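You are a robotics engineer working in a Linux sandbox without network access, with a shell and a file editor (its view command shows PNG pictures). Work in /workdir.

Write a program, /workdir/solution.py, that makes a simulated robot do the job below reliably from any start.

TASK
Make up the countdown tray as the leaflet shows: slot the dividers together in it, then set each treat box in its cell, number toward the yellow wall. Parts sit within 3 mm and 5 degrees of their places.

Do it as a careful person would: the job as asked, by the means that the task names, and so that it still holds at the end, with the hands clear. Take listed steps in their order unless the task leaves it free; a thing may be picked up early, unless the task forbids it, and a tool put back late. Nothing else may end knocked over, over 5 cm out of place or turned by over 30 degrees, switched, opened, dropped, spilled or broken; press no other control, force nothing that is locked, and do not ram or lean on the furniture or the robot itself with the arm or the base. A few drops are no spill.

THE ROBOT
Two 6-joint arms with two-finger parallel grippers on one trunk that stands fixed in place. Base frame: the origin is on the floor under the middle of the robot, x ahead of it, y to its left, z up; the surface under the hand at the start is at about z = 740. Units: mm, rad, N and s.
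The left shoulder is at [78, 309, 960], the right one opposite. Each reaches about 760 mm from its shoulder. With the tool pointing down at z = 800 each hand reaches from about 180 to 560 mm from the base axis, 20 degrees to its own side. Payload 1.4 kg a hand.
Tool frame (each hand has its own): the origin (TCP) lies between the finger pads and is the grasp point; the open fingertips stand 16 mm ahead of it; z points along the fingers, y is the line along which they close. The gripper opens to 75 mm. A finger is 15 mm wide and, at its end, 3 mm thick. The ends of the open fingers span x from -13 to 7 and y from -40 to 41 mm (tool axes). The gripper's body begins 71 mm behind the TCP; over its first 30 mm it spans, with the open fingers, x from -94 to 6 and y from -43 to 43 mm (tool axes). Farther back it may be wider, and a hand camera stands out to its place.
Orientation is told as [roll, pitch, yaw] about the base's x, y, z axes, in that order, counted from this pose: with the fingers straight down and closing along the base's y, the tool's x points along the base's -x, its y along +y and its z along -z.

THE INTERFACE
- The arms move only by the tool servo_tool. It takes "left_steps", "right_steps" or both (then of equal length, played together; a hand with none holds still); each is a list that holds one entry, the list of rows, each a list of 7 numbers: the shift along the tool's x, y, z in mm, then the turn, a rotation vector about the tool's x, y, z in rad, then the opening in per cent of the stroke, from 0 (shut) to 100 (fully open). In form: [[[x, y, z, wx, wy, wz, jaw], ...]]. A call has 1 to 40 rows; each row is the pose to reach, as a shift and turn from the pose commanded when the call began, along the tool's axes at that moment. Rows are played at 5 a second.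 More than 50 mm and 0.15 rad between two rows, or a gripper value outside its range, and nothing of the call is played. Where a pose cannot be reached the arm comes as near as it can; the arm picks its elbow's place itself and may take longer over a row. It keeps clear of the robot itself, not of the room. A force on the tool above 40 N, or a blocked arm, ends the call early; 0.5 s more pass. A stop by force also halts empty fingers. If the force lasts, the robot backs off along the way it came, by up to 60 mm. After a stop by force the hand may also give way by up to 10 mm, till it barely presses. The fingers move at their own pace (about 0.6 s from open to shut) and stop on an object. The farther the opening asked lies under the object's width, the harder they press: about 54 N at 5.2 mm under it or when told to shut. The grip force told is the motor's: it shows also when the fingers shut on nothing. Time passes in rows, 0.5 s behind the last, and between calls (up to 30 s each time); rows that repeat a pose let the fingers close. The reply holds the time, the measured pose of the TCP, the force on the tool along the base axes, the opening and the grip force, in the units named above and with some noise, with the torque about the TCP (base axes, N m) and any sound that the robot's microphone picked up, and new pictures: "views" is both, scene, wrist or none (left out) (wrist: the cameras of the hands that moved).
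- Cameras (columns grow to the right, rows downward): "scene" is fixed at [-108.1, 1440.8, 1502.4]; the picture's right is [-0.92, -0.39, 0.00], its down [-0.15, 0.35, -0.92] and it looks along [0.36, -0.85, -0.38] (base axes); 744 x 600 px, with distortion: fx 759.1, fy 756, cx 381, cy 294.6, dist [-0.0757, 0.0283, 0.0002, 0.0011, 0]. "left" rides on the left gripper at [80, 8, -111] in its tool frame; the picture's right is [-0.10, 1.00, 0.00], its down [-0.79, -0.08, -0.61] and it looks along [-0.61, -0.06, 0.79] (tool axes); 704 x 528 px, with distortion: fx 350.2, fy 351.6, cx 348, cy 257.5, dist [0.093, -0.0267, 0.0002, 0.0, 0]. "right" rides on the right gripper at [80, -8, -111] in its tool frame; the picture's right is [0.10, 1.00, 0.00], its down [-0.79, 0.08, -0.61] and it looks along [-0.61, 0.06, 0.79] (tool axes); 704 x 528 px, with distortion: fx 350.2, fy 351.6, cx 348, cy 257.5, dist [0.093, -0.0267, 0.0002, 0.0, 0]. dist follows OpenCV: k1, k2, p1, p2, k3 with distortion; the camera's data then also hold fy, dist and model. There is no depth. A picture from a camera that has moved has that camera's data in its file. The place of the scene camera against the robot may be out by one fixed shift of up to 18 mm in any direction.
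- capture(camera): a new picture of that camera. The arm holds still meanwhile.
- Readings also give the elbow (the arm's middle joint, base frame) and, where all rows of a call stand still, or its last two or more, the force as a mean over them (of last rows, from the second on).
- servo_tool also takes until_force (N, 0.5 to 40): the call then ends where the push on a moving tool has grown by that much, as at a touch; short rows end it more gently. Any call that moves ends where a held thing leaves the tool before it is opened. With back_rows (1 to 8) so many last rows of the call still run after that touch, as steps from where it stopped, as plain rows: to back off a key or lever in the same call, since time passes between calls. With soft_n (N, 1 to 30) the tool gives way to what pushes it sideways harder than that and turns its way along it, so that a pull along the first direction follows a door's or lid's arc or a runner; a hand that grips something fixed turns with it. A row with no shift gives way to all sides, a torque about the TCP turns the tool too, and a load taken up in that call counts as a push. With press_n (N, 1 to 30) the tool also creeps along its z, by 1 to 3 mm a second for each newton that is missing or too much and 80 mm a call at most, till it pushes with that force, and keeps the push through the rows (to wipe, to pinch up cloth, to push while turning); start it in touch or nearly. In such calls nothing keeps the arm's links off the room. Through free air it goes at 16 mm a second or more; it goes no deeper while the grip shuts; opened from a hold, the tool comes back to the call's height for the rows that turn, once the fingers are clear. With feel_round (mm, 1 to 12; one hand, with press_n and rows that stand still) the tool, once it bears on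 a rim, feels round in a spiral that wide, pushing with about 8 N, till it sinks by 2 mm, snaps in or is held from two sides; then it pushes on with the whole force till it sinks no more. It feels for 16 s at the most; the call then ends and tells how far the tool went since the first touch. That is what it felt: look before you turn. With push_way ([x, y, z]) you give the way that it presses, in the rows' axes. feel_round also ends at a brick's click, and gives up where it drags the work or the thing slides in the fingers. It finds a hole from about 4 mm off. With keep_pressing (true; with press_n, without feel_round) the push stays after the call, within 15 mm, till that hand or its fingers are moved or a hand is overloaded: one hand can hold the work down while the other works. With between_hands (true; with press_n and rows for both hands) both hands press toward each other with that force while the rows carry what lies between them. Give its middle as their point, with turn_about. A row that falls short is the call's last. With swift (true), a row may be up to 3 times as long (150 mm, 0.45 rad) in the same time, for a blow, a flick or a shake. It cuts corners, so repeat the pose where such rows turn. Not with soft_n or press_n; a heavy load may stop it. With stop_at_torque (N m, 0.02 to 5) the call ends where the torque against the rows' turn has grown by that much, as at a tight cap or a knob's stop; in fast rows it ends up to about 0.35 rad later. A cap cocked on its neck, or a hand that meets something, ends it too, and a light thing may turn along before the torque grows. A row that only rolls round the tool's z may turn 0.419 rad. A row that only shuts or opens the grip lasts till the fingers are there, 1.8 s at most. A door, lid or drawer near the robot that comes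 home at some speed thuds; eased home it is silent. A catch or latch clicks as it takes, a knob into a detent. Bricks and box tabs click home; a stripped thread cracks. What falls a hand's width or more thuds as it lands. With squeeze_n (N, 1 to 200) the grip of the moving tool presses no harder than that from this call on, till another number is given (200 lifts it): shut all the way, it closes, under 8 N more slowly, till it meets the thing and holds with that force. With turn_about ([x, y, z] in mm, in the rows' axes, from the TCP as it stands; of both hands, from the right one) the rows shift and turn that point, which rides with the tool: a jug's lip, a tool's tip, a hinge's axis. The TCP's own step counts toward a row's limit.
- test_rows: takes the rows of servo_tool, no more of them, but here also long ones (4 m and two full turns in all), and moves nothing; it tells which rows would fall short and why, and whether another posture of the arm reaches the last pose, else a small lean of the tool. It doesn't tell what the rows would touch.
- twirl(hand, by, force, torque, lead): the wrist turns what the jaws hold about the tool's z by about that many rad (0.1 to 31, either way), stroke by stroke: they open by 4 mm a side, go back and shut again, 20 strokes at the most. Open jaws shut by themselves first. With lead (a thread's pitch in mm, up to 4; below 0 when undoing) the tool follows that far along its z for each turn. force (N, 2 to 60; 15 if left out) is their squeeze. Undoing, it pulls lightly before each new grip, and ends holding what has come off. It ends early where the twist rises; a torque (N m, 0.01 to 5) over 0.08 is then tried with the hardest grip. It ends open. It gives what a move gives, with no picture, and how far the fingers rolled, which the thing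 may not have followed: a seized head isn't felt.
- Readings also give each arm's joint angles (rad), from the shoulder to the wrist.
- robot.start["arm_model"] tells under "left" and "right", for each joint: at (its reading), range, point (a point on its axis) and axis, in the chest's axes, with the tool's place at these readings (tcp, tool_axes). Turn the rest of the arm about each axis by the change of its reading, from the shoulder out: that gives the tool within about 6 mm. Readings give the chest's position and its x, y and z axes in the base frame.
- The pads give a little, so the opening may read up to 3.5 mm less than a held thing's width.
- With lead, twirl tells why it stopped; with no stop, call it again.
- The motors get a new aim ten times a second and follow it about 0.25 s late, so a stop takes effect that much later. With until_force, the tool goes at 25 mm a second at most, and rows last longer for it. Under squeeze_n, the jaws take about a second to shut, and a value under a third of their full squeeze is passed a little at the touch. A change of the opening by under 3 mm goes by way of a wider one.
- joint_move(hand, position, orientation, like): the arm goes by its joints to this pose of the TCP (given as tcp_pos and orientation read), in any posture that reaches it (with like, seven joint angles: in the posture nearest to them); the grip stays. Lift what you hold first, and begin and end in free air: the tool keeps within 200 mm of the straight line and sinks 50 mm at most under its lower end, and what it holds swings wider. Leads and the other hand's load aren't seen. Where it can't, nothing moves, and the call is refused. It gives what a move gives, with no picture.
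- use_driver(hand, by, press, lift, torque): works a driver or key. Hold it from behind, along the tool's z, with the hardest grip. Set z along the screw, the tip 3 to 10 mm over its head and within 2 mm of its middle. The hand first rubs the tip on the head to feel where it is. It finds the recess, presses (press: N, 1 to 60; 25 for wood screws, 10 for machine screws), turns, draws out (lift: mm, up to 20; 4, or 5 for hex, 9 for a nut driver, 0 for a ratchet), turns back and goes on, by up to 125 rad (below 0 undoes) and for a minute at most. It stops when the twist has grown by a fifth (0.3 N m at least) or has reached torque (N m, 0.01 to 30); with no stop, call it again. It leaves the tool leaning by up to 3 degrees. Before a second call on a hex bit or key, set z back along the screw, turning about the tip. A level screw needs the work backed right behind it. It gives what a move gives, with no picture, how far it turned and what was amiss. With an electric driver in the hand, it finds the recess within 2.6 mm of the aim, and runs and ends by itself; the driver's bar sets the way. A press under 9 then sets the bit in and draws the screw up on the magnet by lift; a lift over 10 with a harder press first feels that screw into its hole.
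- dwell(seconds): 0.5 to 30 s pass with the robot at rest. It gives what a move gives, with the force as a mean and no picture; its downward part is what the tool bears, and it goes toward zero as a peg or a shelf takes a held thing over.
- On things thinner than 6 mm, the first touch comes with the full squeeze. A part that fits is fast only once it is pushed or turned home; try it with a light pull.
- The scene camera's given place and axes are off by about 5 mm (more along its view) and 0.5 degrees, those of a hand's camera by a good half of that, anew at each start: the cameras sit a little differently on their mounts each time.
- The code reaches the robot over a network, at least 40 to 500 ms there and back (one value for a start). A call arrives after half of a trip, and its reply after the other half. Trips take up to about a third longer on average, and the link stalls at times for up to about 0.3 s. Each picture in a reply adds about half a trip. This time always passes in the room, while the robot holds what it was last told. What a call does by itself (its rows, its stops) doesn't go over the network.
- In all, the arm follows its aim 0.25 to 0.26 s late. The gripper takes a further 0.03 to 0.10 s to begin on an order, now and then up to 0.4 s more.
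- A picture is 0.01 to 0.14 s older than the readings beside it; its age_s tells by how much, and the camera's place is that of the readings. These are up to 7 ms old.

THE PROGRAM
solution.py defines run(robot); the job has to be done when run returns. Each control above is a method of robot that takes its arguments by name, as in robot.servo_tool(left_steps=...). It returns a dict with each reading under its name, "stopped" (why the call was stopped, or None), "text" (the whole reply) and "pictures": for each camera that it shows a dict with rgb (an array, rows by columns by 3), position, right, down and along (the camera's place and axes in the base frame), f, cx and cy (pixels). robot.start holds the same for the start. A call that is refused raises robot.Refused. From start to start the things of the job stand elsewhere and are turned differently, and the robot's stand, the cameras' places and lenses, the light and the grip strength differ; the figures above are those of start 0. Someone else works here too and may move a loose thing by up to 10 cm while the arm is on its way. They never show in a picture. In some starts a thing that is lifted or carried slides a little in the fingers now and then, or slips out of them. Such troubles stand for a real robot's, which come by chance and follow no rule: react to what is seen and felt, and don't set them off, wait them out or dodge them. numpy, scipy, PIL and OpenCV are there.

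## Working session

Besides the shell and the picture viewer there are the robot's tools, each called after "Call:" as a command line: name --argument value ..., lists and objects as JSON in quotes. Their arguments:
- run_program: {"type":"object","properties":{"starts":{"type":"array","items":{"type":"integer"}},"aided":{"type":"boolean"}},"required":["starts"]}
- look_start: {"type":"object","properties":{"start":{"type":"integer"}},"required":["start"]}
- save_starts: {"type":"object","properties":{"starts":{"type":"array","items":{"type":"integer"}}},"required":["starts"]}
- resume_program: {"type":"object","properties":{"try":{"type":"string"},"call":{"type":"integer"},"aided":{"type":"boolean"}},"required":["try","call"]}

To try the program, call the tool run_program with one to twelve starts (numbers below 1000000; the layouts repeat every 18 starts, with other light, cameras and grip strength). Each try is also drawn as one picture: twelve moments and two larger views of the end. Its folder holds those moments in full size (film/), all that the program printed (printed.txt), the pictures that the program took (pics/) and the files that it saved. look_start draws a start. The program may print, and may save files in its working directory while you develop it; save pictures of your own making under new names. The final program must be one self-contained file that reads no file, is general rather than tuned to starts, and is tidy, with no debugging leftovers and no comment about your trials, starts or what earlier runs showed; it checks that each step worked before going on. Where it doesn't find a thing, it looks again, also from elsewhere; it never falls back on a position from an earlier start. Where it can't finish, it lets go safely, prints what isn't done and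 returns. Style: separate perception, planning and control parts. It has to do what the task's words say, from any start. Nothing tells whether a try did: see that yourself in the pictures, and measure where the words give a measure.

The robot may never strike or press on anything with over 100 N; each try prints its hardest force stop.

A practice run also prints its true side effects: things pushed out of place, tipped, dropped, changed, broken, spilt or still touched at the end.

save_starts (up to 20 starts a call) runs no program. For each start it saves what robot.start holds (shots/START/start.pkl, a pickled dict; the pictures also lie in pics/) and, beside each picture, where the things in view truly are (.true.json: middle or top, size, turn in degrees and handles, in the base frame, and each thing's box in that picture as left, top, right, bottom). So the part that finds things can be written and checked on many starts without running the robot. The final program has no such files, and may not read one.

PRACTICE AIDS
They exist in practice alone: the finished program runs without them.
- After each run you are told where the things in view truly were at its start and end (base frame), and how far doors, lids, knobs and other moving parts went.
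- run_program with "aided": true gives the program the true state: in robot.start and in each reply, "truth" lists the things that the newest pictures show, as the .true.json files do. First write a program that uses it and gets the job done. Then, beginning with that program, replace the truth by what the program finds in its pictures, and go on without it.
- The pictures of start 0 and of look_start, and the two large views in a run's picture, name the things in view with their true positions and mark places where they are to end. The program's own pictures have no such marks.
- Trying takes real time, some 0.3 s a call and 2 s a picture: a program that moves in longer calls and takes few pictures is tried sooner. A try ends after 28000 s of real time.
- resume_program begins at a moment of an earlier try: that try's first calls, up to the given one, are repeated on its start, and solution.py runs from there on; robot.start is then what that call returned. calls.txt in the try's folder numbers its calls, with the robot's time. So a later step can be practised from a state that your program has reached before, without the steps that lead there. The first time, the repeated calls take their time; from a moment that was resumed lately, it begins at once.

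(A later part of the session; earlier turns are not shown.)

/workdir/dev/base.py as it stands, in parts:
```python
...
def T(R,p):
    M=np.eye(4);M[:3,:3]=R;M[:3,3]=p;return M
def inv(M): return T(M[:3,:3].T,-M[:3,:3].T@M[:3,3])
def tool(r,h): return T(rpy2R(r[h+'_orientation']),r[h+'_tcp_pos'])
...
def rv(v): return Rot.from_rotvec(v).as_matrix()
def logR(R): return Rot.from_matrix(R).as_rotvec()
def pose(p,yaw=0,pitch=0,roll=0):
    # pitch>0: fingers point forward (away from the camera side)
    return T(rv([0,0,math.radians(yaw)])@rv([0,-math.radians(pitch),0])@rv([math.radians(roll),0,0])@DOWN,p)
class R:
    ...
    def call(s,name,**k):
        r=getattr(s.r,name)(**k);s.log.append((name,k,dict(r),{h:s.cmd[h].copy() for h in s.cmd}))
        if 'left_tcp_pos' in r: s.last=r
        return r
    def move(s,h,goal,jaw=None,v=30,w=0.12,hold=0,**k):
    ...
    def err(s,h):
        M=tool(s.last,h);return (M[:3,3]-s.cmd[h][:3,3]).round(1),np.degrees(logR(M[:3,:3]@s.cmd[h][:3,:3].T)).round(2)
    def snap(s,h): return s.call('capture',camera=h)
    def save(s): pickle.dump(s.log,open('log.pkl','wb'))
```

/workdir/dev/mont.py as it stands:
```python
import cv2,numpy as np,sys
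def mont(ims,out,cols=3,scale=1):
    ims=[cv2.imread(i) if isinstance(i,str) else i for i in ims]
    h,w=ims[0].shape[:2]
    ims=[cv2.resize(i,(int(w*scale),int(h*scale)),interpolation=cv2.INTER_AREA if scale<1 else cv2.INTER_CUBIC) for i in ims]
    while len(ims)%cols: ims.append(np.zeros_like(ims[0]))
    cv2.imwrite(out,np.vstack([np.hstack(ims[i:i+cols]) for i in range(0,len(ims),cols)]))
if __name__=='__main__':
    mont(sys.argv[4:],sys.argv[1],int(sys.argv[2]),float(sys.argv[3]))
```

View /workdir/pics/a.png

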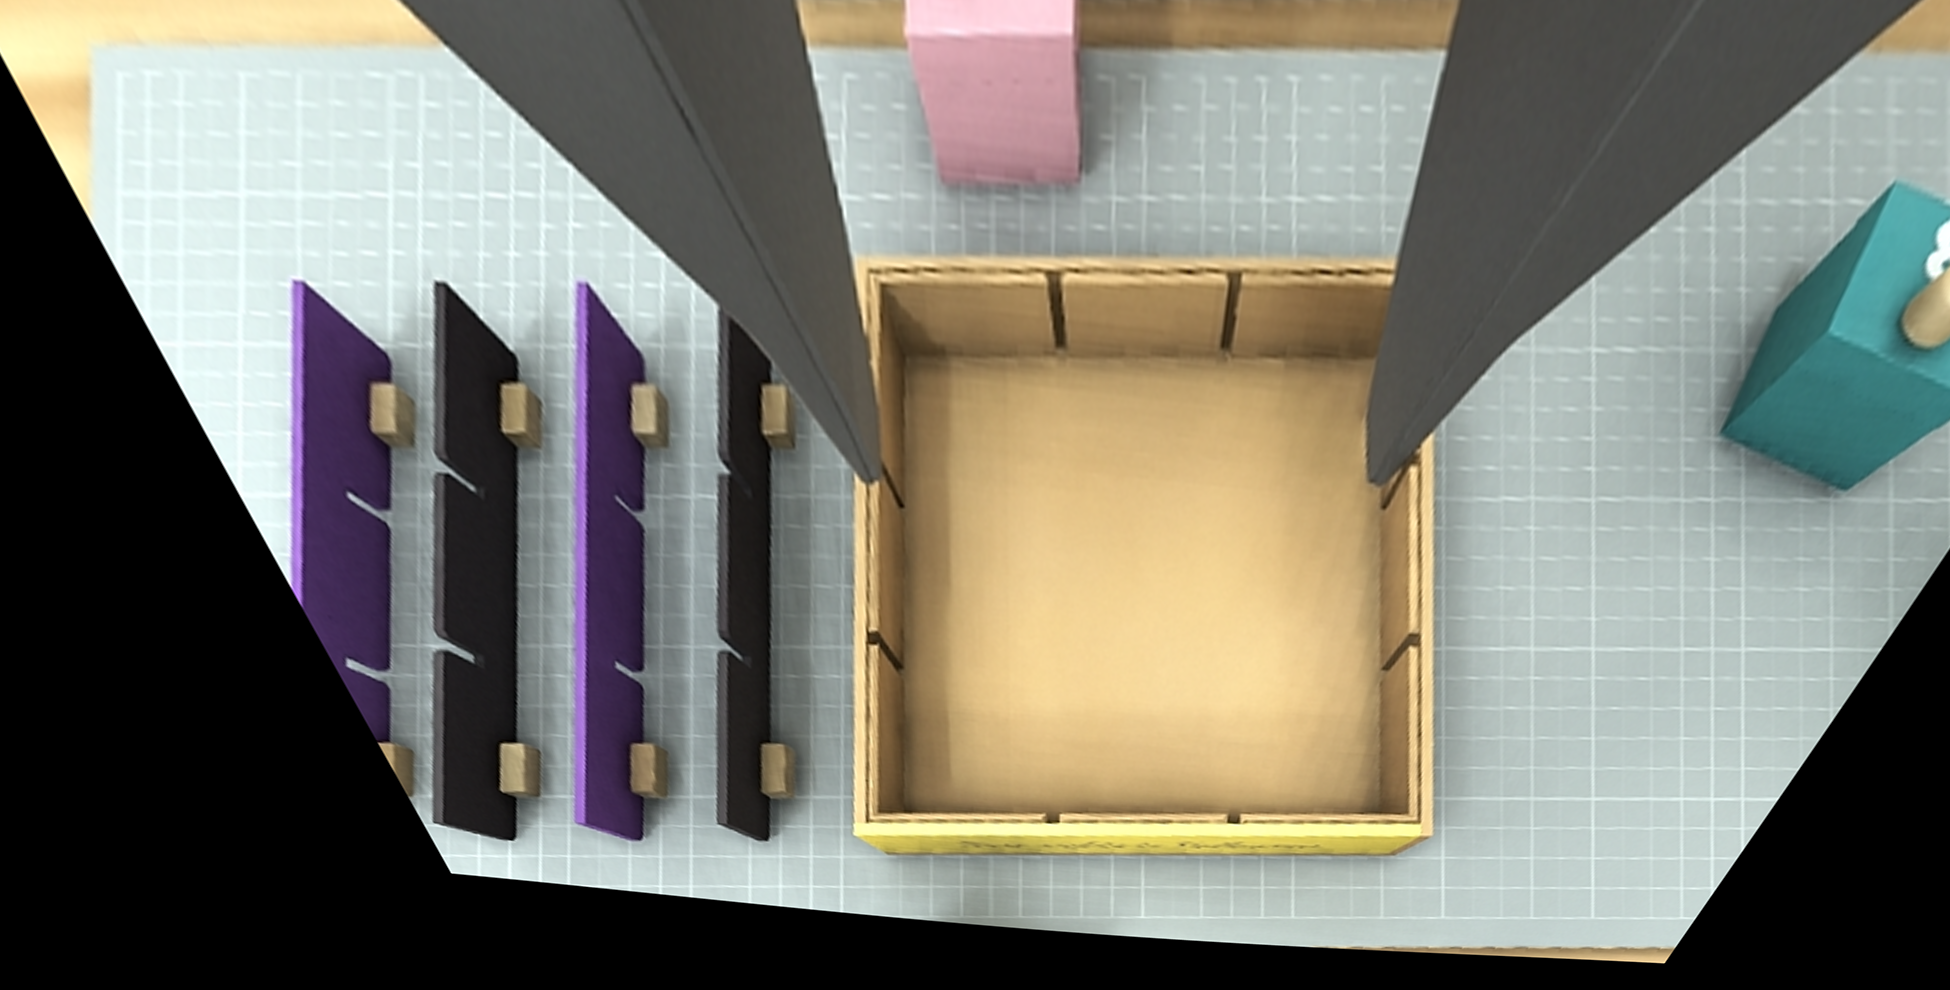

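```bash
cd /workdir; cat >> dev/base.py <<'E'
SIDE={'left':1,'right':-1}
LO=np.array([-2.583,-1.536,0.035,-1.536,0.035,-2.059]);HI=np.array([3.019,2.059,3.054,1.536,3.107,2.059])
L1=264.;L2=math.hypot(60,245);A2=math.atan2(60,245)
def joints(r,h): return np.delete(np.array(r[h+'_joint angles']),2)
def fk(h,q):
    s=SIDE[h];Z=rv([0,0,-s*q[0]]);a=q[1]+q[2]+q[3];b=q[1]+q[2]-A2
    u=np.array([math.sin(a),0,math.cos(a)]);e=np.array([math.cos(a),0,-math.sin(a)])
    W=np.array([20+L1*math.sin(q[1])+L2*math.sin(b),0,L1*math.cos(q[1])+L2*math.cos(b)])+74*u
    z=math.sin(q[4])*u+np.array([0,-s*math.cos(q[4]),0]);x=rv(-s*q[5]*z)@e
    return T(Z@np.array([x,np.cross(z,x),z]).T,Z@(W+166.3*z+44*x)+[60,300*s,960])
def ik(h,M):
    s=SIDE[h];W=M[:3,3]-166.3*M[:3,2]-44*M[:3,0]-[60,300*s,960]
    phi=math.atan2(W[1],W[0]);Z=rv([0,0,-phi]);W=Z@W;z=Z@M[:3,2];x=Z@M[:3,0]
    q5=math.acos(np.clip(-s*z[1],-1,1));a=math.atan2(z[0],z[2])%(2*math.pi)
    dx=W[0]-74*math.sin(a)-20;dz=W[2]-74*math.cos(a);d=math.hypot(dx,dz)
    c=(d*d-L1*L1-L2*L2)/(2*L1*L2)
    if abs(c)>1: return None
    el=math.acos(c);q2=math.atan2(dx,dz)-math.atan2(L2*math.sin(el),L1+L2*c);q3=el+A2
    e=np.array([math.cos(a),0,-math.sin(a)]);q6=-s*math.atan2(np.cross(e,x)@z,e@x)
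    return np.array([-s*phi,q2,q3,a-q2-q3,q5,q6])
def okq(q,m=0.05): return q is not None and np.all(q>LO+m) and np.all(q<HI-m) and q[2]>A2+0.3
E
python3 -c "
import sys;sys.path.insert(0,'dev')
from vis0 import *
log=pickle.load(open('runs/003_start15/log.pkl','rb'))
for e in log[1:]:
    r=e[2]
    if 'left_tcp_pos' in r:
        M=tool(r,'left');q=joints(r,'left')
        print((fk('left',q)-M)[:3,3].round(1),((ik('left',M)-q)*1000).round(0),((q-ik('left',e[3]['left']))*1000).round(0))
print(fk('right',joints(r,'right'))-tool(r,'right'),ik('right',tool(r,'right'))-joints(r,'right'))
" | cut -c1-150 | head -40
```

```text
[-0.4 -0.  -0.2] [-0. -1.  0. -2. -0.  2.] [-7. -9.  5. 10.  3. -7.]
[0.2 0.1 0.1] [ 0.  0.  0.  0. -0.  0.] [-4. -8.  0.  9.  2. -4.]
[0.5 0.5 0.1] [ 1. -0.  1. -0. -1.  0.] [-10. -11.  11.  -6.  -5. -11.]
[-0.2 -0.2 -0.2] [-0. -1.  2. -2.  1.  1.] [ -9. -11.  12.   6.  -2.  -1.]
[-0.4  0.  -0.1] [ 0. -1.  1. -2.  1.  1.] [  5. -12.   7.  -1.  -4.   6.]
[-0.2  0.1 -0.5] [-0. -0. -2.  1. -0.  1.] [-3.  6.  5. -7. -4.  1.]
[ 0.7  0.2 -0.1] [ 1. -0. -0.  3. -1. -0.] [  5.   7.  -0. -11.  -2.   4.]
[-0.3  0.8 -0.4] [ 1.  1. -4.  1. -0.  0.] [ -3.   9. -22.  13.   0.  -4.]
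[ 0.   0.5 -0.2] [ 1. -1.  1. -2.  0. -0.] [-4.  8. -9.  9. -7. -2.]
[ 0.  -0.1  0.1] [ 0.  1. -2.  2.  0. -1.] [  2.  -7.   8. -10.   4.   4.]
[0.1 0.2 0.2] [ 0.  0.  1. -1. -1.  0.] [  1.   6.   3.  -1.  -5. -10.]
[0.2 0.3 0.2] [ 1.  0.  0.  0.  0. -1.] [-3. -1. -6.  5.  0.  3.]
[ 0.  -0.5  0.1] [-1.  0.  0.  0.  0. -1.] [-1. -5.  1.  2.  0.  3.]
[ 0.2  0.2 -0. ] [ 0. -1.  2. -1. -0.  0.] [-2. -8.  9. -1.  0.  2.]
[0.5 0.4 0.1] [ 1.  1. -1.  3.  0.  1.] [-2. -7.  6. -2.  0.  2.]
[-0.2  0.2 -0.5] [ 1.  1. -3.  2.  0.  1.] [-1. -4.  3. -1.  0.  1.]
[ 0.2 -0.3  0.2] [-1.  1. -0.  1.  0.  0.] [-2. -6.  7. -4.  0.  1.]
[ 0.2 -0.2  0.2] [ 0.  1. -0.  1.  0. -1.] [-1. -5.  8. -7.  0. -0.]
[ 0.   0.2 -0.2] [ 1.  2. -4.  4.  0.  1.] [-1. -1. -0. -4.  0. -1.]
[ 0.   0.2 -0.1] [ 1.  2. -3.  3.  0.  1.] [-1.  4. -8. -0.  0. -1.]
[-0.1  0.2 -0.4] [ 1. -1. -0.  0.  1. -0.] [-3.  7. -2. -0.  0. -2.]
[ 0.4 -0.3  0.2] [-0.  0.  1.  1. -0. -0.] [-0.  9. -5.  3.  0. -2.]
[ 0.1 -0.2  0. ] [-1.  0. -0.  1. -0. -1.] [-1.  9. -3.  2.  0. -3.]
[-0.1  0.4 -0.1] [ 1. -1.  2. -2.  0.  1.] [-3.  6.  1.  2.  0. -3.]
[-0.2  0.1  0.1] [-0.  2. -3.  2. -0. -0.] [-2.  7. -3.  5.  0. -4.]
[-0.2 -0.   0.1] [-0.  1. -1. -0. -0. -0.] [-2. 10. -9.  8.  0. -4.]
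[-0.2 -0.2  0.3] [-1.  1.  0. -1. -0.  0.] [-1.  5. -2.  6.  0. -5.]
[-0.  -0.1 -0. ] [-1. -0.  0. -0. -0.  0.] [-1.  8. -4.  7.  0. -5.]
[-0.   0.  -0.5] [-0. -1. -1.  2. -0.  1.] [ 1.  9. -4.  6.  0. -3.]
[-0.  -0.6 -0.3] [-1. -1. -0.  1.  1. -1.] [-2. 10. -6.  7.  0. -2.]
[ 0.3 -0.2  0.1] [-0. -0.  1.  0.  1. -0.] [ 0.  8. -0.  2.  0. -2.]
[ 0.2 -0.4  0. ] [-1. -0.  1.  0. -0. -1.] [2. 4. 1. 3. 0. 0.]
[-0.1 -0.5 -0.3] [-1. -2.  1. -1. -0. -1.] [5. 5. 1. 4. 0. 3.]
[ 0.1 -0.6  0.3] [-2. -0.  2. -1. -1. -1.] [7. 4. 2. 2. 0. 1.]
[-0.4 -0.  -0.3] [ 0.  0. -2.  1.  1.  0.] [ 1.  5.  3.  4.  0. -1.]
[0.2 0.2 0.2] [ 0.  0.  0.  0. -0.  1.] [ 0.  2.  5.  1.  0. -4.]
[ 0.1 -0.1  0.4] [-0.  1.  1. -0. -0.  1.] [ 0.  2.  7.  0.  0. -4.]
[ 0.2 -0.   0.5] [-0. -0.  2. -2. -1.  1.] [-2.  1.  6. -0.  0. -6.]
[-0.2 -0.1  0.6] [-1.  2. -0. -1. -1. -1.] [-3. -0.  8. -1.  0. -6.]
[-0.6  0.  -0.5] [ 0. -0. -2. -0.  1. -1.] [-3.  1.  7.  0.  0. -6.]Traceback (most recent call last):
  File "<string>", line 10, in <module>
    print(fk('right',joints(r,'right'))-tool(r,'right'),ik('right',tool(r,'right'))-joints(r,'right'))
                     ~~~~~~^^^^^^^^^^^
  File "/workdir/dev/base.py", line 42, in joints
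    def joints(r,h): return np.delete(np.array(r[h+'_joint angles']),2)
                                               ~^^^^^^^^^^^^^^^^^^^
KeyError: 'right_joint angles'
```

```bash
cd /workdir; cat >> dev/base.py <<'E'
def _rows(s,h,poses,jaw=None,**k):
    if jaw is None: jaw=s.jaw[h]
    s.jaw[h]=jaw;rows=[]
    for M in poses:
        D=inv(s.cmd[h])@M;rows.append([*map(float,D[:3,3]),*map(float,logR(D[:3,:3])),jaw])
    s.cmd[h]=poses[-1].copy()
    return s.call('servo_tool',**{h+'_steps':[rows]},**k)
R.rows=_rows
def _jmove(s,h,goal,**k):
    q0=ik(h,s.cmd[h]);q1=ik(h,goal);n=int(max(np.abs(q1-q0).max()/0.06,np.linalg.norm(goal[:3,3]-s.cmd[h][:3,3])/25,np.linalg.norm(logR(goal[:3,:3].T@s.cmd[h][:3,:3]))/0.1))+1
    P=[fk(h,q0+(q1-q0)*i/n) for i in range(1,n+1)]+[goal]
    while P:
        r=s.rows(h,P[:40],**k);P=P[40:]
    return r
R.jmove=_jmove
E
cat dev/base.py > solution.py; cat >> solution.py <<'E'
def run(robot):
    import time
    a=R(robot);rng=np.random.default_rng(1)
    tr=np.array([480,45.])
    try:
        for h in ['left','right']:
            s=SIDE[h];n=0;t0=time.time()
            home=a.cmd[h].copy()
            if h=='left': a.jmove('right',pose((280,-430,980)))
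            while n<18:
                yaw=rng.uniform(-100,40)*s;pitch=rng.uniform(-5,35);z=rng.uniform(850,960)
                M=pose((0,0,z),yaw,pitch,rng.uniform(-8,8))
                c=M@np.array([80,0,-111,1]);d=M[:3,:3]@np.array([-0.35,0,0.94])
                hit=c[:3]+d*(760-c[2])/d[2]
                M[:2,3]=tr+rng.uniform(-40,40,2)+[0,s*rng.uniform(0,120)]-hit[:2]
                if not okq(ik(h,M)) or c[2]<900: continue
                n+=1
                r=a.jmove(h,M);a.snap(h)
                print(h,M[:3,3].round(),round(yaw),round(pitch),r['stopped'],a.err(h))
            print('real',time.time()-t0)
            if h=='left':
                M=pose((500,80,880),-20,15);a.jmove(h,M);q=ik(h,M)
                a.log.append(('mark','stair',{}))
                for i,st in enumerate([1]*15+[-1]*30+[1]*25):
                    q=q+0.002*st*np.array([1,1,-1,1,1,1]);a.rows(h,[fk(h,q)])
                    if i%7==6: a.snap(h)
                print('real',time.time()-t0)
                a.log.append(('mark','dither',{}))
                q0=ik(h,M)
                for amps in [[.016,.014,.012,.010,.008,.006,.004,.002],[.016,.016,.013,.013,.010,.010,.007,.007],[.03,.025,.02,.016,.013,.01,.007,.004]]:
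                  for rep in [1,2]:
                    E=[]
                    for i in range(8):
                        q=q0+rng.uniform(-.015,.015,6);P=[]
                        for k,A in enumerate(amps): P+=[fk(h,q+A*(-1)**k*np.array([.8,1,-1,1,.6,.6]))]*rep
                        r=a.rows(h,P+[fk(h,q)]);E.append(np.r_[(ik(h,tool(r,h))-q)*1000,a.err(h)[0]])
                    print(amps,rep,np.mean(E,0).round(1),np.std(E,0).round(1))
                a.log.append(('mark','end',{}))
                a.jmove(h,pose((280,430,980)))
        h='right'
        a.jmove(h,pose((430,-30,880),0,10),jaw=0)
        a.move(h,pose((430,10,830),0,10));a.snap(h)
        r=a.move(h,pose((430,10,785),0,10),v=10,until_force=8);print(r['text']);a.snap(h)
        r=a.move(h,pose((430,-60,785),0,10),v=3,until_force=15);print(r['text']);a.snap(h)
    finally:
        a.save()
E
```

```text
(no output)
```

Call:
run_program --starts '[12]'

```text
start 12: the program ran to its end; ended at 478 s after 211 calls; force stops 0; side effects: none; picture: runs/004_start12/film.png
truly, at the start (base frame, mm): black divider middle [480.0, 170.0, 760.0], turned 0.0 degrees; purple divider middle [480.0, 212.0, 760.0], turned 0.0 degrees; black divider middle [480.0, 254.0, 760.0], turned 0.0 degrees; purple divider middle [480.0, 296.0, 760.0], turned 0.0 degrees; orange treat box middle [564.0, -394.0, 775.0], turned 5.0 degrees; white treat box middle [610.0, 419.0, 772.0], turned -134.0 degrees; green treat box middle [633.0, -14.0, 775.0], turned -101.0 degrees; purple treat box middle [232.0, -221.0, 769.0], turned -65.0 degrees; yellow treat box middle [344.0, 252.0, 772.0], turned -174.0 degrees; red treat box middle [441.0, -231.0, 775.0], turned 123.0 degrees; teal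 treat box middle [476.0, -87.0, 775.0], turned -110.0 degrees; pink treat box middle [375.0, 359.0, 775.0], turned -8.0 degrees; black treat box middle [532.0, -207.0, 775.0], turned -85.0 degrees; countdown tray middle [480.0, 45.0, 762.0], turned -90.0 degrees; countdown project board middle [515.0, -5.0, 747.0], turned -90.0 degrees
truly, at the end (base frame, mm): black divider middle [480.0, 170.0, 760.0], turned 0.0 degrees; purple divider middle [480.0, 212.0, 760.0], turned 0.0 degrees; black divider middle [480.0, 254.0, 760.0], turned 0.0 degrees; purple divider middle [480.0, 296.0, 760.0], turned 0.0 degrees; orange treat box middle [564.0, -394.0, 775.0], turned 5.0 degrees; white treat box middle [610.0, 419.0, 772.0], turned -134.0 degrees; green treat box middle [633.0, -14.0, 775.0], turned -101.0 degrees; purple treat box middle [232.0, -221.0, 769.0], turned -65.0 degrees; yellow treat box middle [344.0, 252.0, 772.0], turned -174.0 degrees; red treat box middle [441.0, -231.0, 775.0], turned 123.0 degrees; teal treat box middle [476.0, -87.0, 775.0], turned -110.0 degrees; pink treat box middle [375.0, 359.0, 775.0], turned -8.0 degrees; black treat box middle [532.0, -207.0, 775.0], turned -85.0 degrees; countdown project board middle [515.0, -5.0, 747.0], turned -90.0 degrees; countdown tray middle [480.0, 45.0, 762.0], turned -90.0 degrees; countdown leaflet middle [790.0, -5.0, 873.0], turned -90.0 degrees
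.7]), array([0.14, 0.14, 0.26]))
right [410. -46. 889.] 58 20 None (array([-0.5,  0.6, -2.1]), array([-0.43,  0.13, -0.01]))
right [460. -89. 898.] 30 3 None (array([-0.7,  0.4,  1. ]), array([ 0.01, -0.53,  0.68]))
right [447. -84. 903.] 67 24 None (array([-0.7, -0.4, -2.3]), array([-0.25,  0.49, -0.16]))
right [352. -10. 920.] -21 32 None (array([ 0.6, -0.2, -2. ]), array([-0.11,  0.44,  0.13]))
right [395. -81. 893.] 62 34 None (array([-1.2, -0. , -0.9]), array([-0.25,  0.45, -0.38]))
right [441. -82. 889.] 3 4 None (array([-1.3,  0.9,  1.4]), array([ 0.43, -0.13,  0.37]))
right [361. -99. 945.] 21 31 None (array([-0. , -0.8, -0.6]), array([-0.03,  0.24, -0.3 ]))
right [450. -57. 899.] 16 16 None (array([-1.7,  1.2,  1.4]), array([ 0.11, -0.28,  0.66]))
real 122.91533327102661
t: 470.8
left_tcp_pos: [280.1, 431.0, 979.0]
left_orientation: [0.003, -0.004, -0.002]
left_ft_force: [-0.3, 0.0, 0.3]
left_wrist_torque: [0.01, 0.02, -0.01]
left_finger_gap: 75.1
left_finger_force: 0.1
left_joint angles: [-0.459, 0.08, 0.0, 1.745, 1.311, 1.573, -0.461]
left_elbow: [97.0, 318.0, 1223.0]
right_tcp_pos: [430.0, 9.5, 817.7]
right_orientation: [0.002, -0.173, 0.002]
right_ft_force: [-1.0, -1.5, -0.3]
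right_wrist_torque: [0.01, 0.0, -0.01]
right_finger_gap: 0.0
right_finger_force: 38.3
right_joint angles: [0.677, 0.958, 0.0, 1.051, 0.997, 1.677, 0.667]
right_elbow: [244.1, -152.1, 1111.9]
right joints allow a turn about the tool's z of: [1.396, -2.793]
chest position: [-0.1, -0.0, 960.0]
chest axes: [[1.0, 0.0, 0.0], [0.0, 1.0, 0.0], [0.0, 0.0, 1.0]]
stopped in row 3 (right hand): the force on the tool changed by as much as was asked; the commanded pose now lies on the row's line, as far along as the tool got
t: 477.3
left_tcp_pos: [280.0, 431.0, 979.0]
left_orientation: [0.003, -0.004, -0.002]
left_ft_force: [-0.6, -0.7, -0.4]
left_wrist_torque: [0.0, 0.03, 0.06]
left_finger_gap: 75.1
left_finger_force: 0.0
left_joint angles: [-0.459, 0.08, 0.0, 1.745, 1.311, 1.573, -0.461]
left_elbow: [97.0, 318.0, 1223.0]
right_tcp_pos: [428.5, -60.1, 817.4]
right_orientation: [-0.007, -0.169, 0.002]
right_ft_force: [1.3, 2.4, -0.6]
right_wrist_torque: [-0.01, 0.01, -0.04]
right_finger_gap: 0.0
right_finger_force: 37.9
right_joint angles: [0.56, 0.78, 0.0, 1.379, 0.841, 1.665, 0.552]
right_elbow: [234.0, -191.0, 1148.0]
right joints allow a turn about the tool's z of: [1.396, -2.618]
chest position: [-0.1, -0.0, 960.0]
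chest axes: [[1.0, 0.0, 0.0], [0.0, 1.0, 0.0], [0.0, 0.0, 1.0]]
```

```bash
cd /workdir; cat runs/004*/printed.txt | cut -c1-200 | grep -v '^left \[\|^right \['
```

```text
real 126.31984782218933
real 234.68006896972656
[0.016, 0.014, 0.012, 0.01, 0.008, 0.006, 0.004, 0.002] 1 [-0.   0.5  4.3 -4.1  0.6 -0.8 -0.1  0.2 -1.4] [1.2 0.5 6.8 5.1 2.  1.6 0.5 0.5 1.9]
[0.016, 0.014, 0.012, 0.01, 0.008, 0.006, 0.004, 0.002] 2 [ 0.8 -1.3  5.7 -4.2  1.6 -0.4 -0.3  0.  -0.9] [0.9 3.8 4.8 3.8 1.  0.9 0.5 0.5 1.3]
[0.016, 0.016, 0.013, 0.013, 0.01, 0.01, 0.007, 0.007] 1 [-0.5 -0.3  5.8 -5.6  1.  -0.9  0.1  0.4 -1.4] [1.7 2.5 3.6 2.9 1.9 1.5 0.6 0.9 1.3]
[0.016, 0.016, 0.013, 0.013, 0.01, 0.01, 0.007, 0.007] 2 [ 0.9 -2.9 13.3 -9.5  1.9 -0.9 -0.8  0.3 -2.1] [1.5 1.6 3.7 2.1 2.5 2.3 0.8 0.4 1.3]
[0.03, 0.025, 0.02, 0.016, 0.013, 0.01, 0.007, 0.004] 1 [ 0.4 -2.8  3.5 -2.5  1.7  0.1 -0.   0.1  0.4] [1.7 1.8 7.2 5.1 2.7 1.4 0.5 0.9 1.4]
[0.03, 0.025, 0.02, 0.016, 0.013, 0.01, 0.007, 0.004] 2 [ 0.7 -4.2  9.4 -6.3  2.1 -0.8 -0.4  0.3 -0.4] [1.7 4.5 8.5 5.5 3.  1.7 0.5 0.8 0.7]
real 122.91533327102661
t: 470.8
left_tcp_pos: [280.1, 431.0, 979.0]
left_orientation: [0.003, -0.004, -0.002]
left_ft_force: [-0.3, 0.0, 0.3]
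left_wrist_torque: [0.01, 0.02, -0.01]
left_finger_gap: 75.1
left_finger_force: 0.1
left_joint angles: [-0.459, 0.08, 0.0, 1.745, 1.311, 1.573, -0.461]
left_elbow: [97.0, 318.0, 1223.0]
right_tcp_pos: [430.0, 9.5, 817.7]
right_orientation: [0.002, -0.173, 0.002]
right_ft_force: [-1.0, -1.5, -0.3]
right_wrist_torque: [0.01, 0.0, -0.01]
right_finger_gap: 0.0
right_finger_force: 38.3
right_joint angles: [0.677, 0.958, 0.0, 1.051, 0.997, 1.677, 0.667]
right_elbow: [244.1, -152.1, 1111.9]
right joints allow a turn about the tool's z of: [1.396, -2.793]
chest position: [-0.1, -0.0, 960.0]
chest axes: [[1.0, 0.0, 0.0], [0.0, 1.0, 0.0], [0.0, 0.0, 1.0]]
stopped in row 3 (right hand): the force on the tool changed by as much as was asked; the commanded pose now lies on the row's line, as far along as the tool got
t: 477.3
left_tcp_pos: [280.0, 431.0, 979.0]
left_orientation: [0.003, -0.004, -0.002]
left_ft_force: [-0.6, -0.7, -0.4]
left_wrist_torque: [0.0, 0.03, 0.06]
left_finger_gap: 75.1
left_finger_force: 0.0
left_joint angles: [-0.459, 0.08, 0.0, 1.745, 1.311, 1.573, -0.461]
left_elbow: [97.0, 318.0, 1223.0]
right_tcp_pos: [428.5, -60.1, 817.4]
right_orientation: [-0.007, -0.169, 0.002]
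right_ft_force: [1.3, 2.4, -0.6]
right_wrist_torque: [-0.01, 0.01, -0.04]
right_finger_gap: 0.0
right_finger_force: 37.9
right_joint angles: [0.56, 0.78, 0.0, 1.379, 0.841, 1.665, 0.552]
right_elbow: [234.0, -191.0, 1148.0]
right joints allow a turn about the tool's z of: [1.396, -2.618]
chest position: [-0.1, -0.0, 960.0]
chest axes: [[1.0, 0.0, 0.0], [0.0, 1.0, 0.0], [0.0, 0.0, 1.0]]
```

```bash
cd /workdir; python3 -c "import matplotlib; print(matplotlib.__version__)"; python3 -c "import numba" ; python3 -c "import torch"; python3 -c "import sklearn"; which gcc g++; cat > dev/t2.py <<'E'
import sys;sys.path.insert(0,'dev')
from vis0 import *
log=pickle.load(open('runs/004_start12/log.pkl','rb'))
on=False;q0=None
for e in log[1:]:
    if e[0]=='mark': on=e[1]=='stair';continue
    r=e[2]
    if on and 'left_tcp_pos' in r:
        M=tool(r,'left');q=joints(r,'left');c=ik('left',e[3]['left'])
        if q0 is None:q0=c
        print(round((c-q0)[0]*1000),((q-q0)*1000*[1,1,-1,1,1,1]).round(0).astype(int),((ik('left',M)-q0)*1000*[1,1,-1,1,1,1]).round(0).astype(int),r['left_ft_force'])
E
python3 dev/t2.py
```

```text
0 [  2  -8 -12  -8  -2  -5] [ 2 -8 -9 -7 -2 -5] [-9.6, 4.0, -1.2]
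2 [ 3 -6 -9 -4 -2 -3] [ 5 -7 -7 -4 -2 -2] [-8.4, 4.3, -0.6]
4 [  3  -6 -10  -6  -2  -1] [ 4 -6 -9 -5 -1  1] [-9.6, 4.5, -1.6]
6 [  5  -8 -16  -9  -2   0] [  4  -8 -16 -10  -4  -2] [1.8, 0.2, 1.3]
8 [ 3 -1 -7 -2  7  4] [ 4 -2 -8 -3  6  4] [-9.6, 4.6, -2.3]
10 [ 7 -1 -5 -1  7  6] [ 7 -1 -4 -1  6  5] [-2.4, 1.0, -0.2]
12 [ 9 -1 -5 -1  7  6] [ 8 -1 -5 -1  6  6] [-2.0, 1.2, -0.4]
14 [10 -1 -5 -1  7  7] [10 -2 -7 -2  7  6] [-0.4, 0.3, 0.4]
16 [10 -1 -5 -1  7  7] [10 -2 -7 -2  7  6] [0.2, 0.4, 0.7]
18 [14 13 14 17 12 14] [13 12 12 14 13 15] [-1.8, 1.1, -0.4]
20 [14 13 16 17 12 16] [14 12 12 14 13 16] [-1.7, 1.6, 0.3]
22 [19 13 16 17 23 18] [19 13 15 15 23 19] [-0.5, 0.4, 0.3]
24 [21 17 14 15 21 20] [21 15 13 15 22 19] [-9.3, 5.4, -1.0]
26 [21 15 14 15 23 20] [21 16 15 16 22 19] [-1.6, 1.9, 0.0]
28 [23 15 14 15 23 21] [22 16 15 16 20 20] [-0.1, 0.8, 0.5]
26 [23 17 14 15 23 21] [23 16 14 16 23 21] [-8.1, 4.2, -1.6]
24 [21 15 14 15 23 21] [21 15 14 16 21 21] [0.7, 0.0, 0.0]
22 [21 18 19 20 23 21] [22 17 19 20 23 22] [-2.8, 2.1, -0.2]
20 [23 18 12 13 21 21] [22 19 14 14 20 20] [-6.5, 3.8, -1.1]
18 [17 18 12 15 21 20] [18 19 14 14 20 19] [-2.8, 0.7, -0.8]
16 [19 18 12 15 21 20] [18 19 15 15 20 19] [-2.3, 1.4, -0.8]
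14 [17 18 16 15 21 18] [18 18 16 17 22 19] [-3.6, 0.6, -1.2]
12 [16 13  5  8 19 18] [16 12  3  6 20 18] [8.3, -5.0, 0.8]
10 [14 15  5  8 19 16] [14 14  5  8 20 17] [1.0, -1.2, -0.9]
8 [12 13  5  8 18  9] [13 16 10 10 16  9] [8.5, -5.2, 0.4]
6 [12 15  5  8 18  9] [14 16 10 10 18 11] [-0.4, -0.1, -1.1]
4 [ 7  6 -5 -1  7  7] [ 7  5 -6 -3  6  7] [3.6, -2.1, 0.4]
2 [ 5  6 -3 -1  5  6] [ 6  5 -6 -2  6  6] [-1.3, 0.6, -0.3]
0 [ 3  6 -3 -1  5  4] [ 4  7 -1  1  5  4] [2.2, -1.5, -0.4]
-2 [ 2  6 -3 -1  5  2] [ 1  5 -5 -1  5  2] [1.6, -0.7, -0.3]
-4 [ -2  -1 -12 -11   2   2] [  0  -1 -12 -11   1   2] [3.6, -1.8, 0.2]
-6 [ -2  -4 -14  -9   2   0] [ -3  -4 -13  -9   0  -1] [2.3, -1.4, 0.1]
-8 [ -2  -4 -14  -9   2   0] [ -3  -4 -13 -10   0  -1] [2.0, -1.7, 0.4]
-10 [ -5  -4 -14  -9   0  -1] [ -4  -5 -17 -11   2  -2] [0.8, -1.6, 0.2]
-12 [ -9 -15 -31 -23  -5 -10] [ -8 -17 -32 -25  -5 -10] [3.4, -2.1, 1.2]
-14 [-10 -15 -31 -23  -7 -14] [-10 -15 -29 -22  -6 -12] [0.4, -1.5, 0.3]
-16 [-12 -15 -31 -23  -7 -15] [-12 -14 -28 -22  -7 -16] [0.4, -0.4, -0.1]
-18 [-12 -15 -31 -23  -7 -15] [-12 -14 -28 -22  -7 -14] [0.8, -0.7, 0.9]
-20 [-19 -18 -30 -25 -19 -15] [-18 -19 -29 -24 -18 -15] [2.7, -2.0, -0.3]
-22 [-19 -18 -31 -25 -17 -15] [-19 -19 -31 -25 -19 -16] [2.7, -1.8, -0.3]
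-24 [-21 -20 -31 -25 -19 -19] [-21 -20 -30 -24 -19 -18] [0.5, -0.4, -0.7]
-26 [-23 -20 -31 -25 -19 -20] [-23 -20 -29 -23 -20 -21] [0.0, -0.8, -0.1]
-28 [-24 -32 -49 -39 -26 -27] [-25 -33 -49 -40 -26 -28] [-3.5, 0.7, -1.0]
-30 [-24 -32 -49 -39 -26 -27] [-25 -32 -49 -40 -26 -29] [-1.3, 0.1, -0.2]
-32 [-26 -32 -44 -37 -26 -29] [-26 -33 -44 -37 -26 -29] [-1.4, 0.9, -0.6]
-30 [-24 -32 -44 -37 -24 -27] [-24 -33 -44 -36 -26 -30] [-3.9, 0.6, -1.5]
-28 [-24 -32 -44 -35 -26 -29] [-25 -32 -42 -36 -26 -28] [0.5, 0.1, 0.2]
-26 [-24 -32 -42 -34 -24 -27] [-24 -32 -40 -32 -24 -28] [-0.7, -0.8, -0.1]
-24 [-24 -32 -42 -34 -24 -27] [-23 -34 -43 -35 -24 -27] [4.3, -1.7, 0.2]
-22 [-19 -30 -40 -32 -22 -24] [-19 -32 -42 -33 -24 -25] [-8.7, 5.1, -3.0]
-20 [-21 -32 -38 -32 -24 -22] [-21 -33 -39 -31 -24 -23] [1.2, 0.0, -0.8]
-18 [-19 -29 -31 -21 -22 -22] [-20 -27 -25 -17 -23 -21] [-3.3, 2.0, -0.3]
-16 [-19 -27 -28 -23 -22 -20] [-18 -29 -29 -23 -22 -22] [2.4, -0.4, 1.2]
-14 [-19 -27 -28 -23 -22 -20] [-18 -26 -25 -20 -22 -22] [-2.0, 1.7, 0.5]
-12 [-16 -25 -28 -23 -12 -12] [-15 -25 -27 -22 -14 -12] [-8.2, 3.5, -1.0]
-10 [-12 -22 -23 -18 -10 -12] [-12 -23 -25 -20 -11 -10] [-1.5, 0.8, 0.3]
-8 [-12 -22 -23 -18 -10 -12] [-11 -21 -22 -18 -12 -11] [0.6, 0.0, 0.7]
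-6 [-10 -18 -21 -16 -10 -10] [-10 -17 -19 -15 -10 -10] [-1.4, 1.2, 0.7]
-4 [ -9 -18 -21 -16 -10 -10] [ -9 -18 -19 -15 -12  -9] [-1.0, 1.1, 1.1]
-2 [ -7 -18 -21 -16 -10  -8] [ -7 -17 -19 -16 -11  -8] [0.7, 0.1, 1.3]
0 [-3 -6 -3  1 -7 -7] [-4 -6 -4  0 -7 -7] [5.5, -1.7, 1.4]
2 [-2 -4 -3  1 -7 -5] [-2 -5 -3  1 -7 -5] [-5.8, 3.5, 0.3]
4 [ 2 -4 -3  1  4  4] [ 3 -5 -2  1  3  5] [-0.5, 0.7, 0.7]
6 [ 3 -4 -3  1  4  4] [ 3 -5 -3  0  3  5] [-1.6, 0.2, 0.4]
8 [ 3 -3 -3  1  4  4] [ 4 -2 -2  2  3  4] [-4.8, 0.9, -0.2]
10 [5 1 0 1 4 4] [6 1 2 3 4 6] [-3.1, 1.3, 0.4]
12 [5 1 0 1 4 4] [6 1 3 4 3 4] [-0.3, 1.0, 0.1]
14 [ 9 10 14 13 14  9] [ 9 11 14 15 15  9] [5.2, -3.7, -0.3]
16 [14 11  4 10 16 11] [13 12  5 11 14 11] [-9.7, 5.5, -1.6]
18 [14 11  5 10 16 13] [14 11  5 10 15 12] [-4.2, 3.3, -0.4]Traceback (most recent call last):
  File "<string>", line 1, in <module>
    import matplotlib; print(matplotlib.__version__)
    ^^^^^^^^^^^^^^^^^
ModuleNotFoundError: No module named 'matplotlib'
Traceback (most recent call last):
  File "<string>", line 1, in <module>
    import numba
ModuleNotFoundError: No module named 'numba'
Traceback (most recent call last):
  File "<string>", line 1, in <module>
    import torch
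ModuleNotFoundError: No module named 'torch'
Traceback (most recent call last):
  File "<string>", line 1, in <module>
    import sklearn
ModuleNotFoundError: No module named 'sklearn'
which: no gcc in (/usr/local/sbin:/usr/local/bin:/usr/sbin:/usr/bin:/sbin:/bin)
which: no g++ in (/usr/local/sbin:/usr/local/bin:/usr/sbin:/usr/bin:/sbin:/bin)
```

```bash
cd /workdir; mkdir -p src; cat > src/p1_geometry.py <<'E'
"""Make up the countdown tray: slot the four dividers in, then set the nine treat boxes in their cells.

The arms' readings are too coarse for the fits, so every hand picture is matched against the known
shapes (mat, tray, fingers, parts). That tells where the hand truly is and how it holds a part.
All places are in the board frame: origin on the mat under the tray's middle, x away from the
yellow wall, y toward the divider rack, z up. Units: mm, rad, N.

Parts of this file: geometry, the job, arm model, perception, planning, control, the task.
"""
import itertools
import math

import cv2
import numpy as np

# ======================================================================================
# Geometry
# ======================================================================================

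EYE = np.eye(3)
DOWN = np.diag([-1.0, 1.0, -1.0])
DEG = math.pi / 180


def rotation(vector):
    return cv2.Rodrigues(np.asarray(vector, float))[0]


def rotation_vector(matrix):
    skew_part = np.array([matrix[2, 1] - matrix[1, 2], matrix[0, 2] - matrix[2, 0], matrix[1, 0] - matrix[0, 1]]) / 2
    sine, cosine = np.linalg.norm(skew_part), (np.trace(matrix) - 1) / 2
    if sine < 1e-6:
        return skew_part if cosine > 0 else cv2.Rodrigues(np.ascontiguousarray(matrix))[0].ravel()
    return skew_part * math.atan2(sine, cosine) / sine


def frame(axes=EYE, origin=(0, 0, 0)):
    pose = np.eye(4)
    pose[:3, :3], pose[:3, 3] = axes, origin
    return pose


def shift(x=0.0, y=0.0, z=0.0):
    return frame(EYE, (x, y, z))


def turn(x=0.0, y=0.0, z=0.0):
    return frame(rotation((x, y, z)))


def inverse(pose):
    return frame(pose[:3, :3].T, -pose[:3, :3].T @ pose[:3, 3])


def apply(pose, points):
    return np.asarray(points, float) @ pose[:3, :3].T + pose[:3, 3]


def step_pose(step):
    """Pose of a six-number step: shift, then rotation vector."""
    return frame(rotation(step[3:]), step[:3])


def pose_step(pose):
    return np.r_[pose[:3, 3], rotation_vector(pose[:3, :3])]


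def adjoint(pose):
    """Carries a small step from the axes of `pose` into the axes that `pose` is given in."""
    axes, (x, y, z) = pose[:3, :3], pose[:3, 3]
    cross = np.array([[0, -z, y], [z, 0, -x], [-y, x, 0]])
    return np.block([[axes, cross @ axes], [np.zeros((3, 3)), axes]])


def spread(millimetres, degrees):
    """Covariance of a pose from standard deviations, one for all axes or one for each."""
    return np.diag(np.r_[np.broadcast_to(millimetres, 3), np.broadcast_to(degrees, 3) * DEG] ** 2)


def heading(pose):
    return math.atan2(pose[1, 0], pose[0, 0])


def lean(pose):
    return math.acos(min(1.0, max(-1.0, pose[2, 2])))


def wrap(angle):
    return (angle + math.pi) % (2 * math.pi) - math.pi


def unit(vectors):
    return vectors / np.maximum(np.linalg.norm(vectors, axis=-1, keepdims=True), 1e-9)


def hand_pose(position, yaw, pitch):
    """Tool pose with its camera looking along `yaw` and the fingers tipped that way by `pitch`."""
    return frame(rotation((0, 0, yaw)) @ rotation((0, -pitch, 0)) @ DOWN, position)


def corners(low, high):
    return np.array(list(itertools.product(*zip(low, high))), float)


def points_along(start, end, spacing, margin=0.0):
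    """Evenly spaced points on a line, and its direction at each."""
    start, end = np.asarray(start, float), np.asarray(end, float)
    length = np.linalg.norm(end - start)
    count = max(1, int((length - 2 * margin) / spacing))
    way = (end - start) / length
    distances = margin + (np.arange(count) + 0.5) * (length - 2 * margin) / count
    return start + distances[:, None] * way, np.tile(way, (count, 1))


def ray_hits_block(eye, points, low, high):
    """Which sight lines from `eye` to `points` pass through the block between `low` and `high`."""
    rays = points - eye
    rays = np.where(np.abs(rays) < 1e-9, 1e-9, rays)
    first, second = (np.asarray(low) - eye) / rays, (np.asarray(high) - eye) / rays
    enter, leave = np.minimum(first, second).max(1), np.maximum(first, second).min(1)
    return (enter < leave) & (leave > 0) & (enter < 1)


E
cat > dev/fit0.py <<'E'
exec(open('/workdir/src/p1_geometry.py').read())
import pickle,sys
sys.path.insert(0,'/workdir/dev')
from mont import mont
import base
np.set_printoptions(precision=3,suppress=True,linewidth=200)
MAT_LOW,MAT_HIGH=(-115,-450),(185,350)
class View:
    def __init__(s,p):
        s.rgb=p['rgb'].astype(np.float32);s.f=np.array([p['f'],p['fy']]);s.c=np.array([p['cx'],p['cy']]);s.dist=p['dist']
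        s.size=np.array(s.rgb.shape[1::-1])
    def project(s,q):
        xy=q[...,:2]/np.maximum(q[...,2:],1e-3);r2=np.minimum((xy**2).sum(-1,keepdims=True),3)
        k1,k2,p1,p2=s.dist[:4];x,y=xy[...,:1],xy[...,1:]
        t=np.concatenate([2*p1*x*y+p2*(r2+2*x*x),p1*(r2+2*y*y)+2*p2*x*y],-1)
        return (xy*(1+k1*r2+k2*r2*r2)+t)*s.f+s.c
    def sample(s,img,uv):
        sh=uv.shape[:-1];u=uv.reshape(sh[0],-1,2).astype(np.float32)
        return cv2.remap(img,u,None,cv2.INTER_LINEAR,borderMode=cv2.BORDER_REPLICATE).reshape(*sh,-1)
    def inside(s,uv,m=2): return ((uv>=m)&(uv<=s.size-1-m)).all(-1)
    def profiles(s,X,P,D,reach,img=None):
        q=apply(X,P);uv=s.project(q);t=unit(s.project(q+0.1*D@X[:3,:3].T)-uv);n=t[:,::-1]*[1,-1]
        k=np.arange(-reach,reach+1);g=uv[:,None,None]+k[None,:,None,None]*n[:,None,None]+np.array([-1.5,0,1.5])[None,None,:,None]*t[:,None,None]
        return uv,n,s.sample(s.rgb if img is None else img,g).mean(2)
def silhouette(eye,low,high,spacing):
    low,high=np.array(low,float),np.array(high,float);P=[];D=[]
    for ax in range(3):
        a,b=(ax+1)%3,(ax+2)%3
        for sa,sb in itertools.product((0,1),(0,1)):
            va=eye[a]>high[a] if sa else eye[a]<low[a];vb=eye[b]>high[b] if sb else eye[b]<low[b]
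            if va==vb: continue
            p=low.copy();p[a]=(low,high)[sa][a];p[b]=(low,high)[sb][b];e=p.copy();e[ax]=high[ax]
            x,d=points_along(p,e,spacing,1.5)
            if np.cross(d[0],x[0]-eye)@((low+high)/2-x[0])<0:d=-d
            P.append(x);D.append(d)
    return np.vstack(P),np.vstack(D)
def peak(score):
    i=np.clip(score.argmax(1),1,score.shape[1]-2);r=np.arange(len(i));a,b,c=score[r,i-1],score[r,i],score[r,i+1]
    ok=(b>=a)&(b>=c)
    return i,i+np.clip((a-c)/np.minimum(2*(a-2*b+c),-1e-6),-.5,.5)-(score.shape[1]-1)/2,np.where(ok,b,0)
def warm_edges(v,X,P,D,reach):
    # warm side on +n
    q=apply(X,P);k=(q[:,2]>20)&v.inside(v.project(q),4);P,D=P[k],D[k]
    if not len(P): return P,np.zeros((0,2)),np.zeros((0,2)),np.zeros(0)
    uv,n,pr=v.profiles(X,P,D,reach+3)
    w=pr[...,0]-pr[...,2];L=pr.sum(-1);wn=w/(L+10)
    g=(w[:,4:-2]-w[:,2:-4])+.5*(w[:,5:-1]-w[:,1:-5])
    i,off,st=peak(g*((wn[:,:-6]<0.075)&(L[:,:-6]>0.45*v.level)).astype(np.float32).clip(0.01))
    r=np.arange(len(i));ok=(st>20)&(wn[r,i]<0.075)&(L[r,i]>0.45*v.level)&(np.maximum(wn[r,i+6],wn[r,i+5])>0.09)
    t=uv+n*off[:,None];ok&=v.inside(t,4)
    return P[ok],n[ok],t[ok],np.ones(ok.sum())
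def grid_points(step=10):
    P=[];D=[]
    for x in np.arange(-105,176,10):
        y=np.arange(-435,340,step);P.append(np.c_[np.full(len(y),x),y,np.zeros(len(y))]);D.append(np.tile([0,1.,0],(len(y),1)))
    for y in np.arange(-440,341,10):
        x=np.arange(-100,175,step);P.append(np.c_[x,np.full(len(x),y),np.zeros(len(x))]);D.append(np.tile([1.,0,0],(len(x),1)))
    return np.vstack(P),np.vstack(D)
GP,GD=grid_points()
def grid_edges(v,X,reach):
    eye=inverse(X)[:3,3];q=apply(X,GP);uv=v.project(q);k=(q[:,2]>20)&v.inside(uv,6)&~ray_hits_block(eye,GP,(-87,-87,-1),(87,87,33))
    P,D=GP[k],GD[k]
    uv,n,pr=v.profiles(X,P,D,reach+3)
    sp=np.abs(((v.project(apply(X,P+10*D[:,[1,0,2]]))-uv)*n).sum(1))
    L=pr.sum(-1);wn=(pr[...,0]-pr[...,2])/(L+10);gn=(pr[...,1]*2-pr[...,0]-pr[...,2])/(L+10)
    g=(2*L[:,3:-3]+L[:,2:-4]+L[:,4:-2]-2*L[:,1:-5]-2*L[:,5:-1])/L.mean(1,keepdims=True)
    i,off,st=peak(g);r=np.arange(len(i))
    ok=(st>0.04)&(sp>6)&(np.abs(wn).max(1)<0.075)&(np.abs(gn).max(1)<.1)&(L.min(1)>0.45*v.level)&(np.abs(L[r,i]-L[r,i+6])<0.5*st*L.mean(1))
    return P[ok],n[ok],(uv+n*off[:,None])[ok],np.ones(ok.sum())
def solve(v,X,X0,info,P,n,t,w,scale):
    for it in range(4):
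        q=apply(X,P);uv=v.project(q);e=((t-uv)*n).sum(1)
        G=np.stack([((v.project(q+0.01*X[:3,k])-uv)*n).sum(1)/.01 for k in range(3)],1)
        J=np.hstack([G,np.cross(P,G)]);ww=w/(1+(e/scale)**2)**2/scale**2
        H=(J*ww[:,None]).T@J+info
        X=X@step_pose(np.linalg.solve(H,J.T@(ww*e)-info@pose_step(inverse(X0)@X)))
    return X,H,e
def mat_outline():
    c=[(-115,-450,0),(185,-450,0),(185,350,0),(-115,350,0)]
    L=[points_along(c[(i+1)%4],c[i],8,3) for i in range(4)]
    return np.vstack([l[0] for l in L]),np.vstack([l[1] for l in L])
def fit_board(v,C,sd=(10,4),ranges=(40,25,15,8,4,3,3,2,2)):
    v.level=np.percentile(v.rgb.sum(-1),70)
    X0=X=inverse(C);A=adjoint(C);info=np.linalg.inv(A@spread(*sd)@A.T)
    for R in ranges:
        eye=inverse(X)[:3,3]
        P,D=silhouette(eye,(-84.5,-84.5,0),(84.5,84.5,32),4);P2,D2=mat_outline();k=~ray_hits_block(eye,P2,(-90,-90,-1),(90,90,36))
        M=[warm_edges(v,X,P,D*SG,R),warm_edges(v,X,P2[k],D2[k]*SG2,R)]
        if R<=3: M.append(grid_edges(v,X,R))
        P,n,t,w=[np.concatenate(a) for a in zip(*M)]
        X,H,e=solve(v,X,X0,info,P,n,t,w*0.2,max(R/3,.7))
    v.M=M;v.e=e
    return inverse(X),H
SG=1;SG2=1
def pics(log):
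    out=[];last={}
    for e in log:
        r=e[2];last={**last,**r}
        for c,p in (r.get('pictures') or {}).items():
            if c!='scene': out.append((c,p,last))
    return out
def draw(v,C):
    im=v.rgb[...,::-1].astype(np.uint8).copy()
    for m,col in zip(v.M,[(0,0,255),(255,0,255),(255,0,0)]):
        for p in m[2]: cv2.circle(im,tuple(np.round(p).astype(int)),1,col,-1)
    return im
E
cat > dev/t3.py <<'E'
exec(open('/workdir/dev/fit0.py').read())
L=pics(pickle.load(open('runs/003_start15/log.pkl','rb')))
c,p,r=L[4];v=View(p);C=np.load('dev/C007.npy');X=inverse(C)
P,D=silhouette(C[:3,3],(-84.5,-84.5,0),(84.5,84.5,32),4);uv,n,pr=v.profiles(X,P,D,5);print((pr[...,0]-pr[...,2]).mean(0))
P,D=mat_outline();k=v.inside(v.project(apply(X,P)));uv,n,pr=v.profiles(X,P[k],D[k],5);print((pr[...,0]-pr[...,2]).mean(0))
E
python3 dev/t3.py
```

```text
[-5.031 -5.023 -4.065  1.026 15.336 39.059 62.999 76.924 80.458 79.663 79.473]
[-2.879 -2.512 -0.954  4.186 14.624 28.142 39.682 46.173 48.354 49.112 49.118]
```

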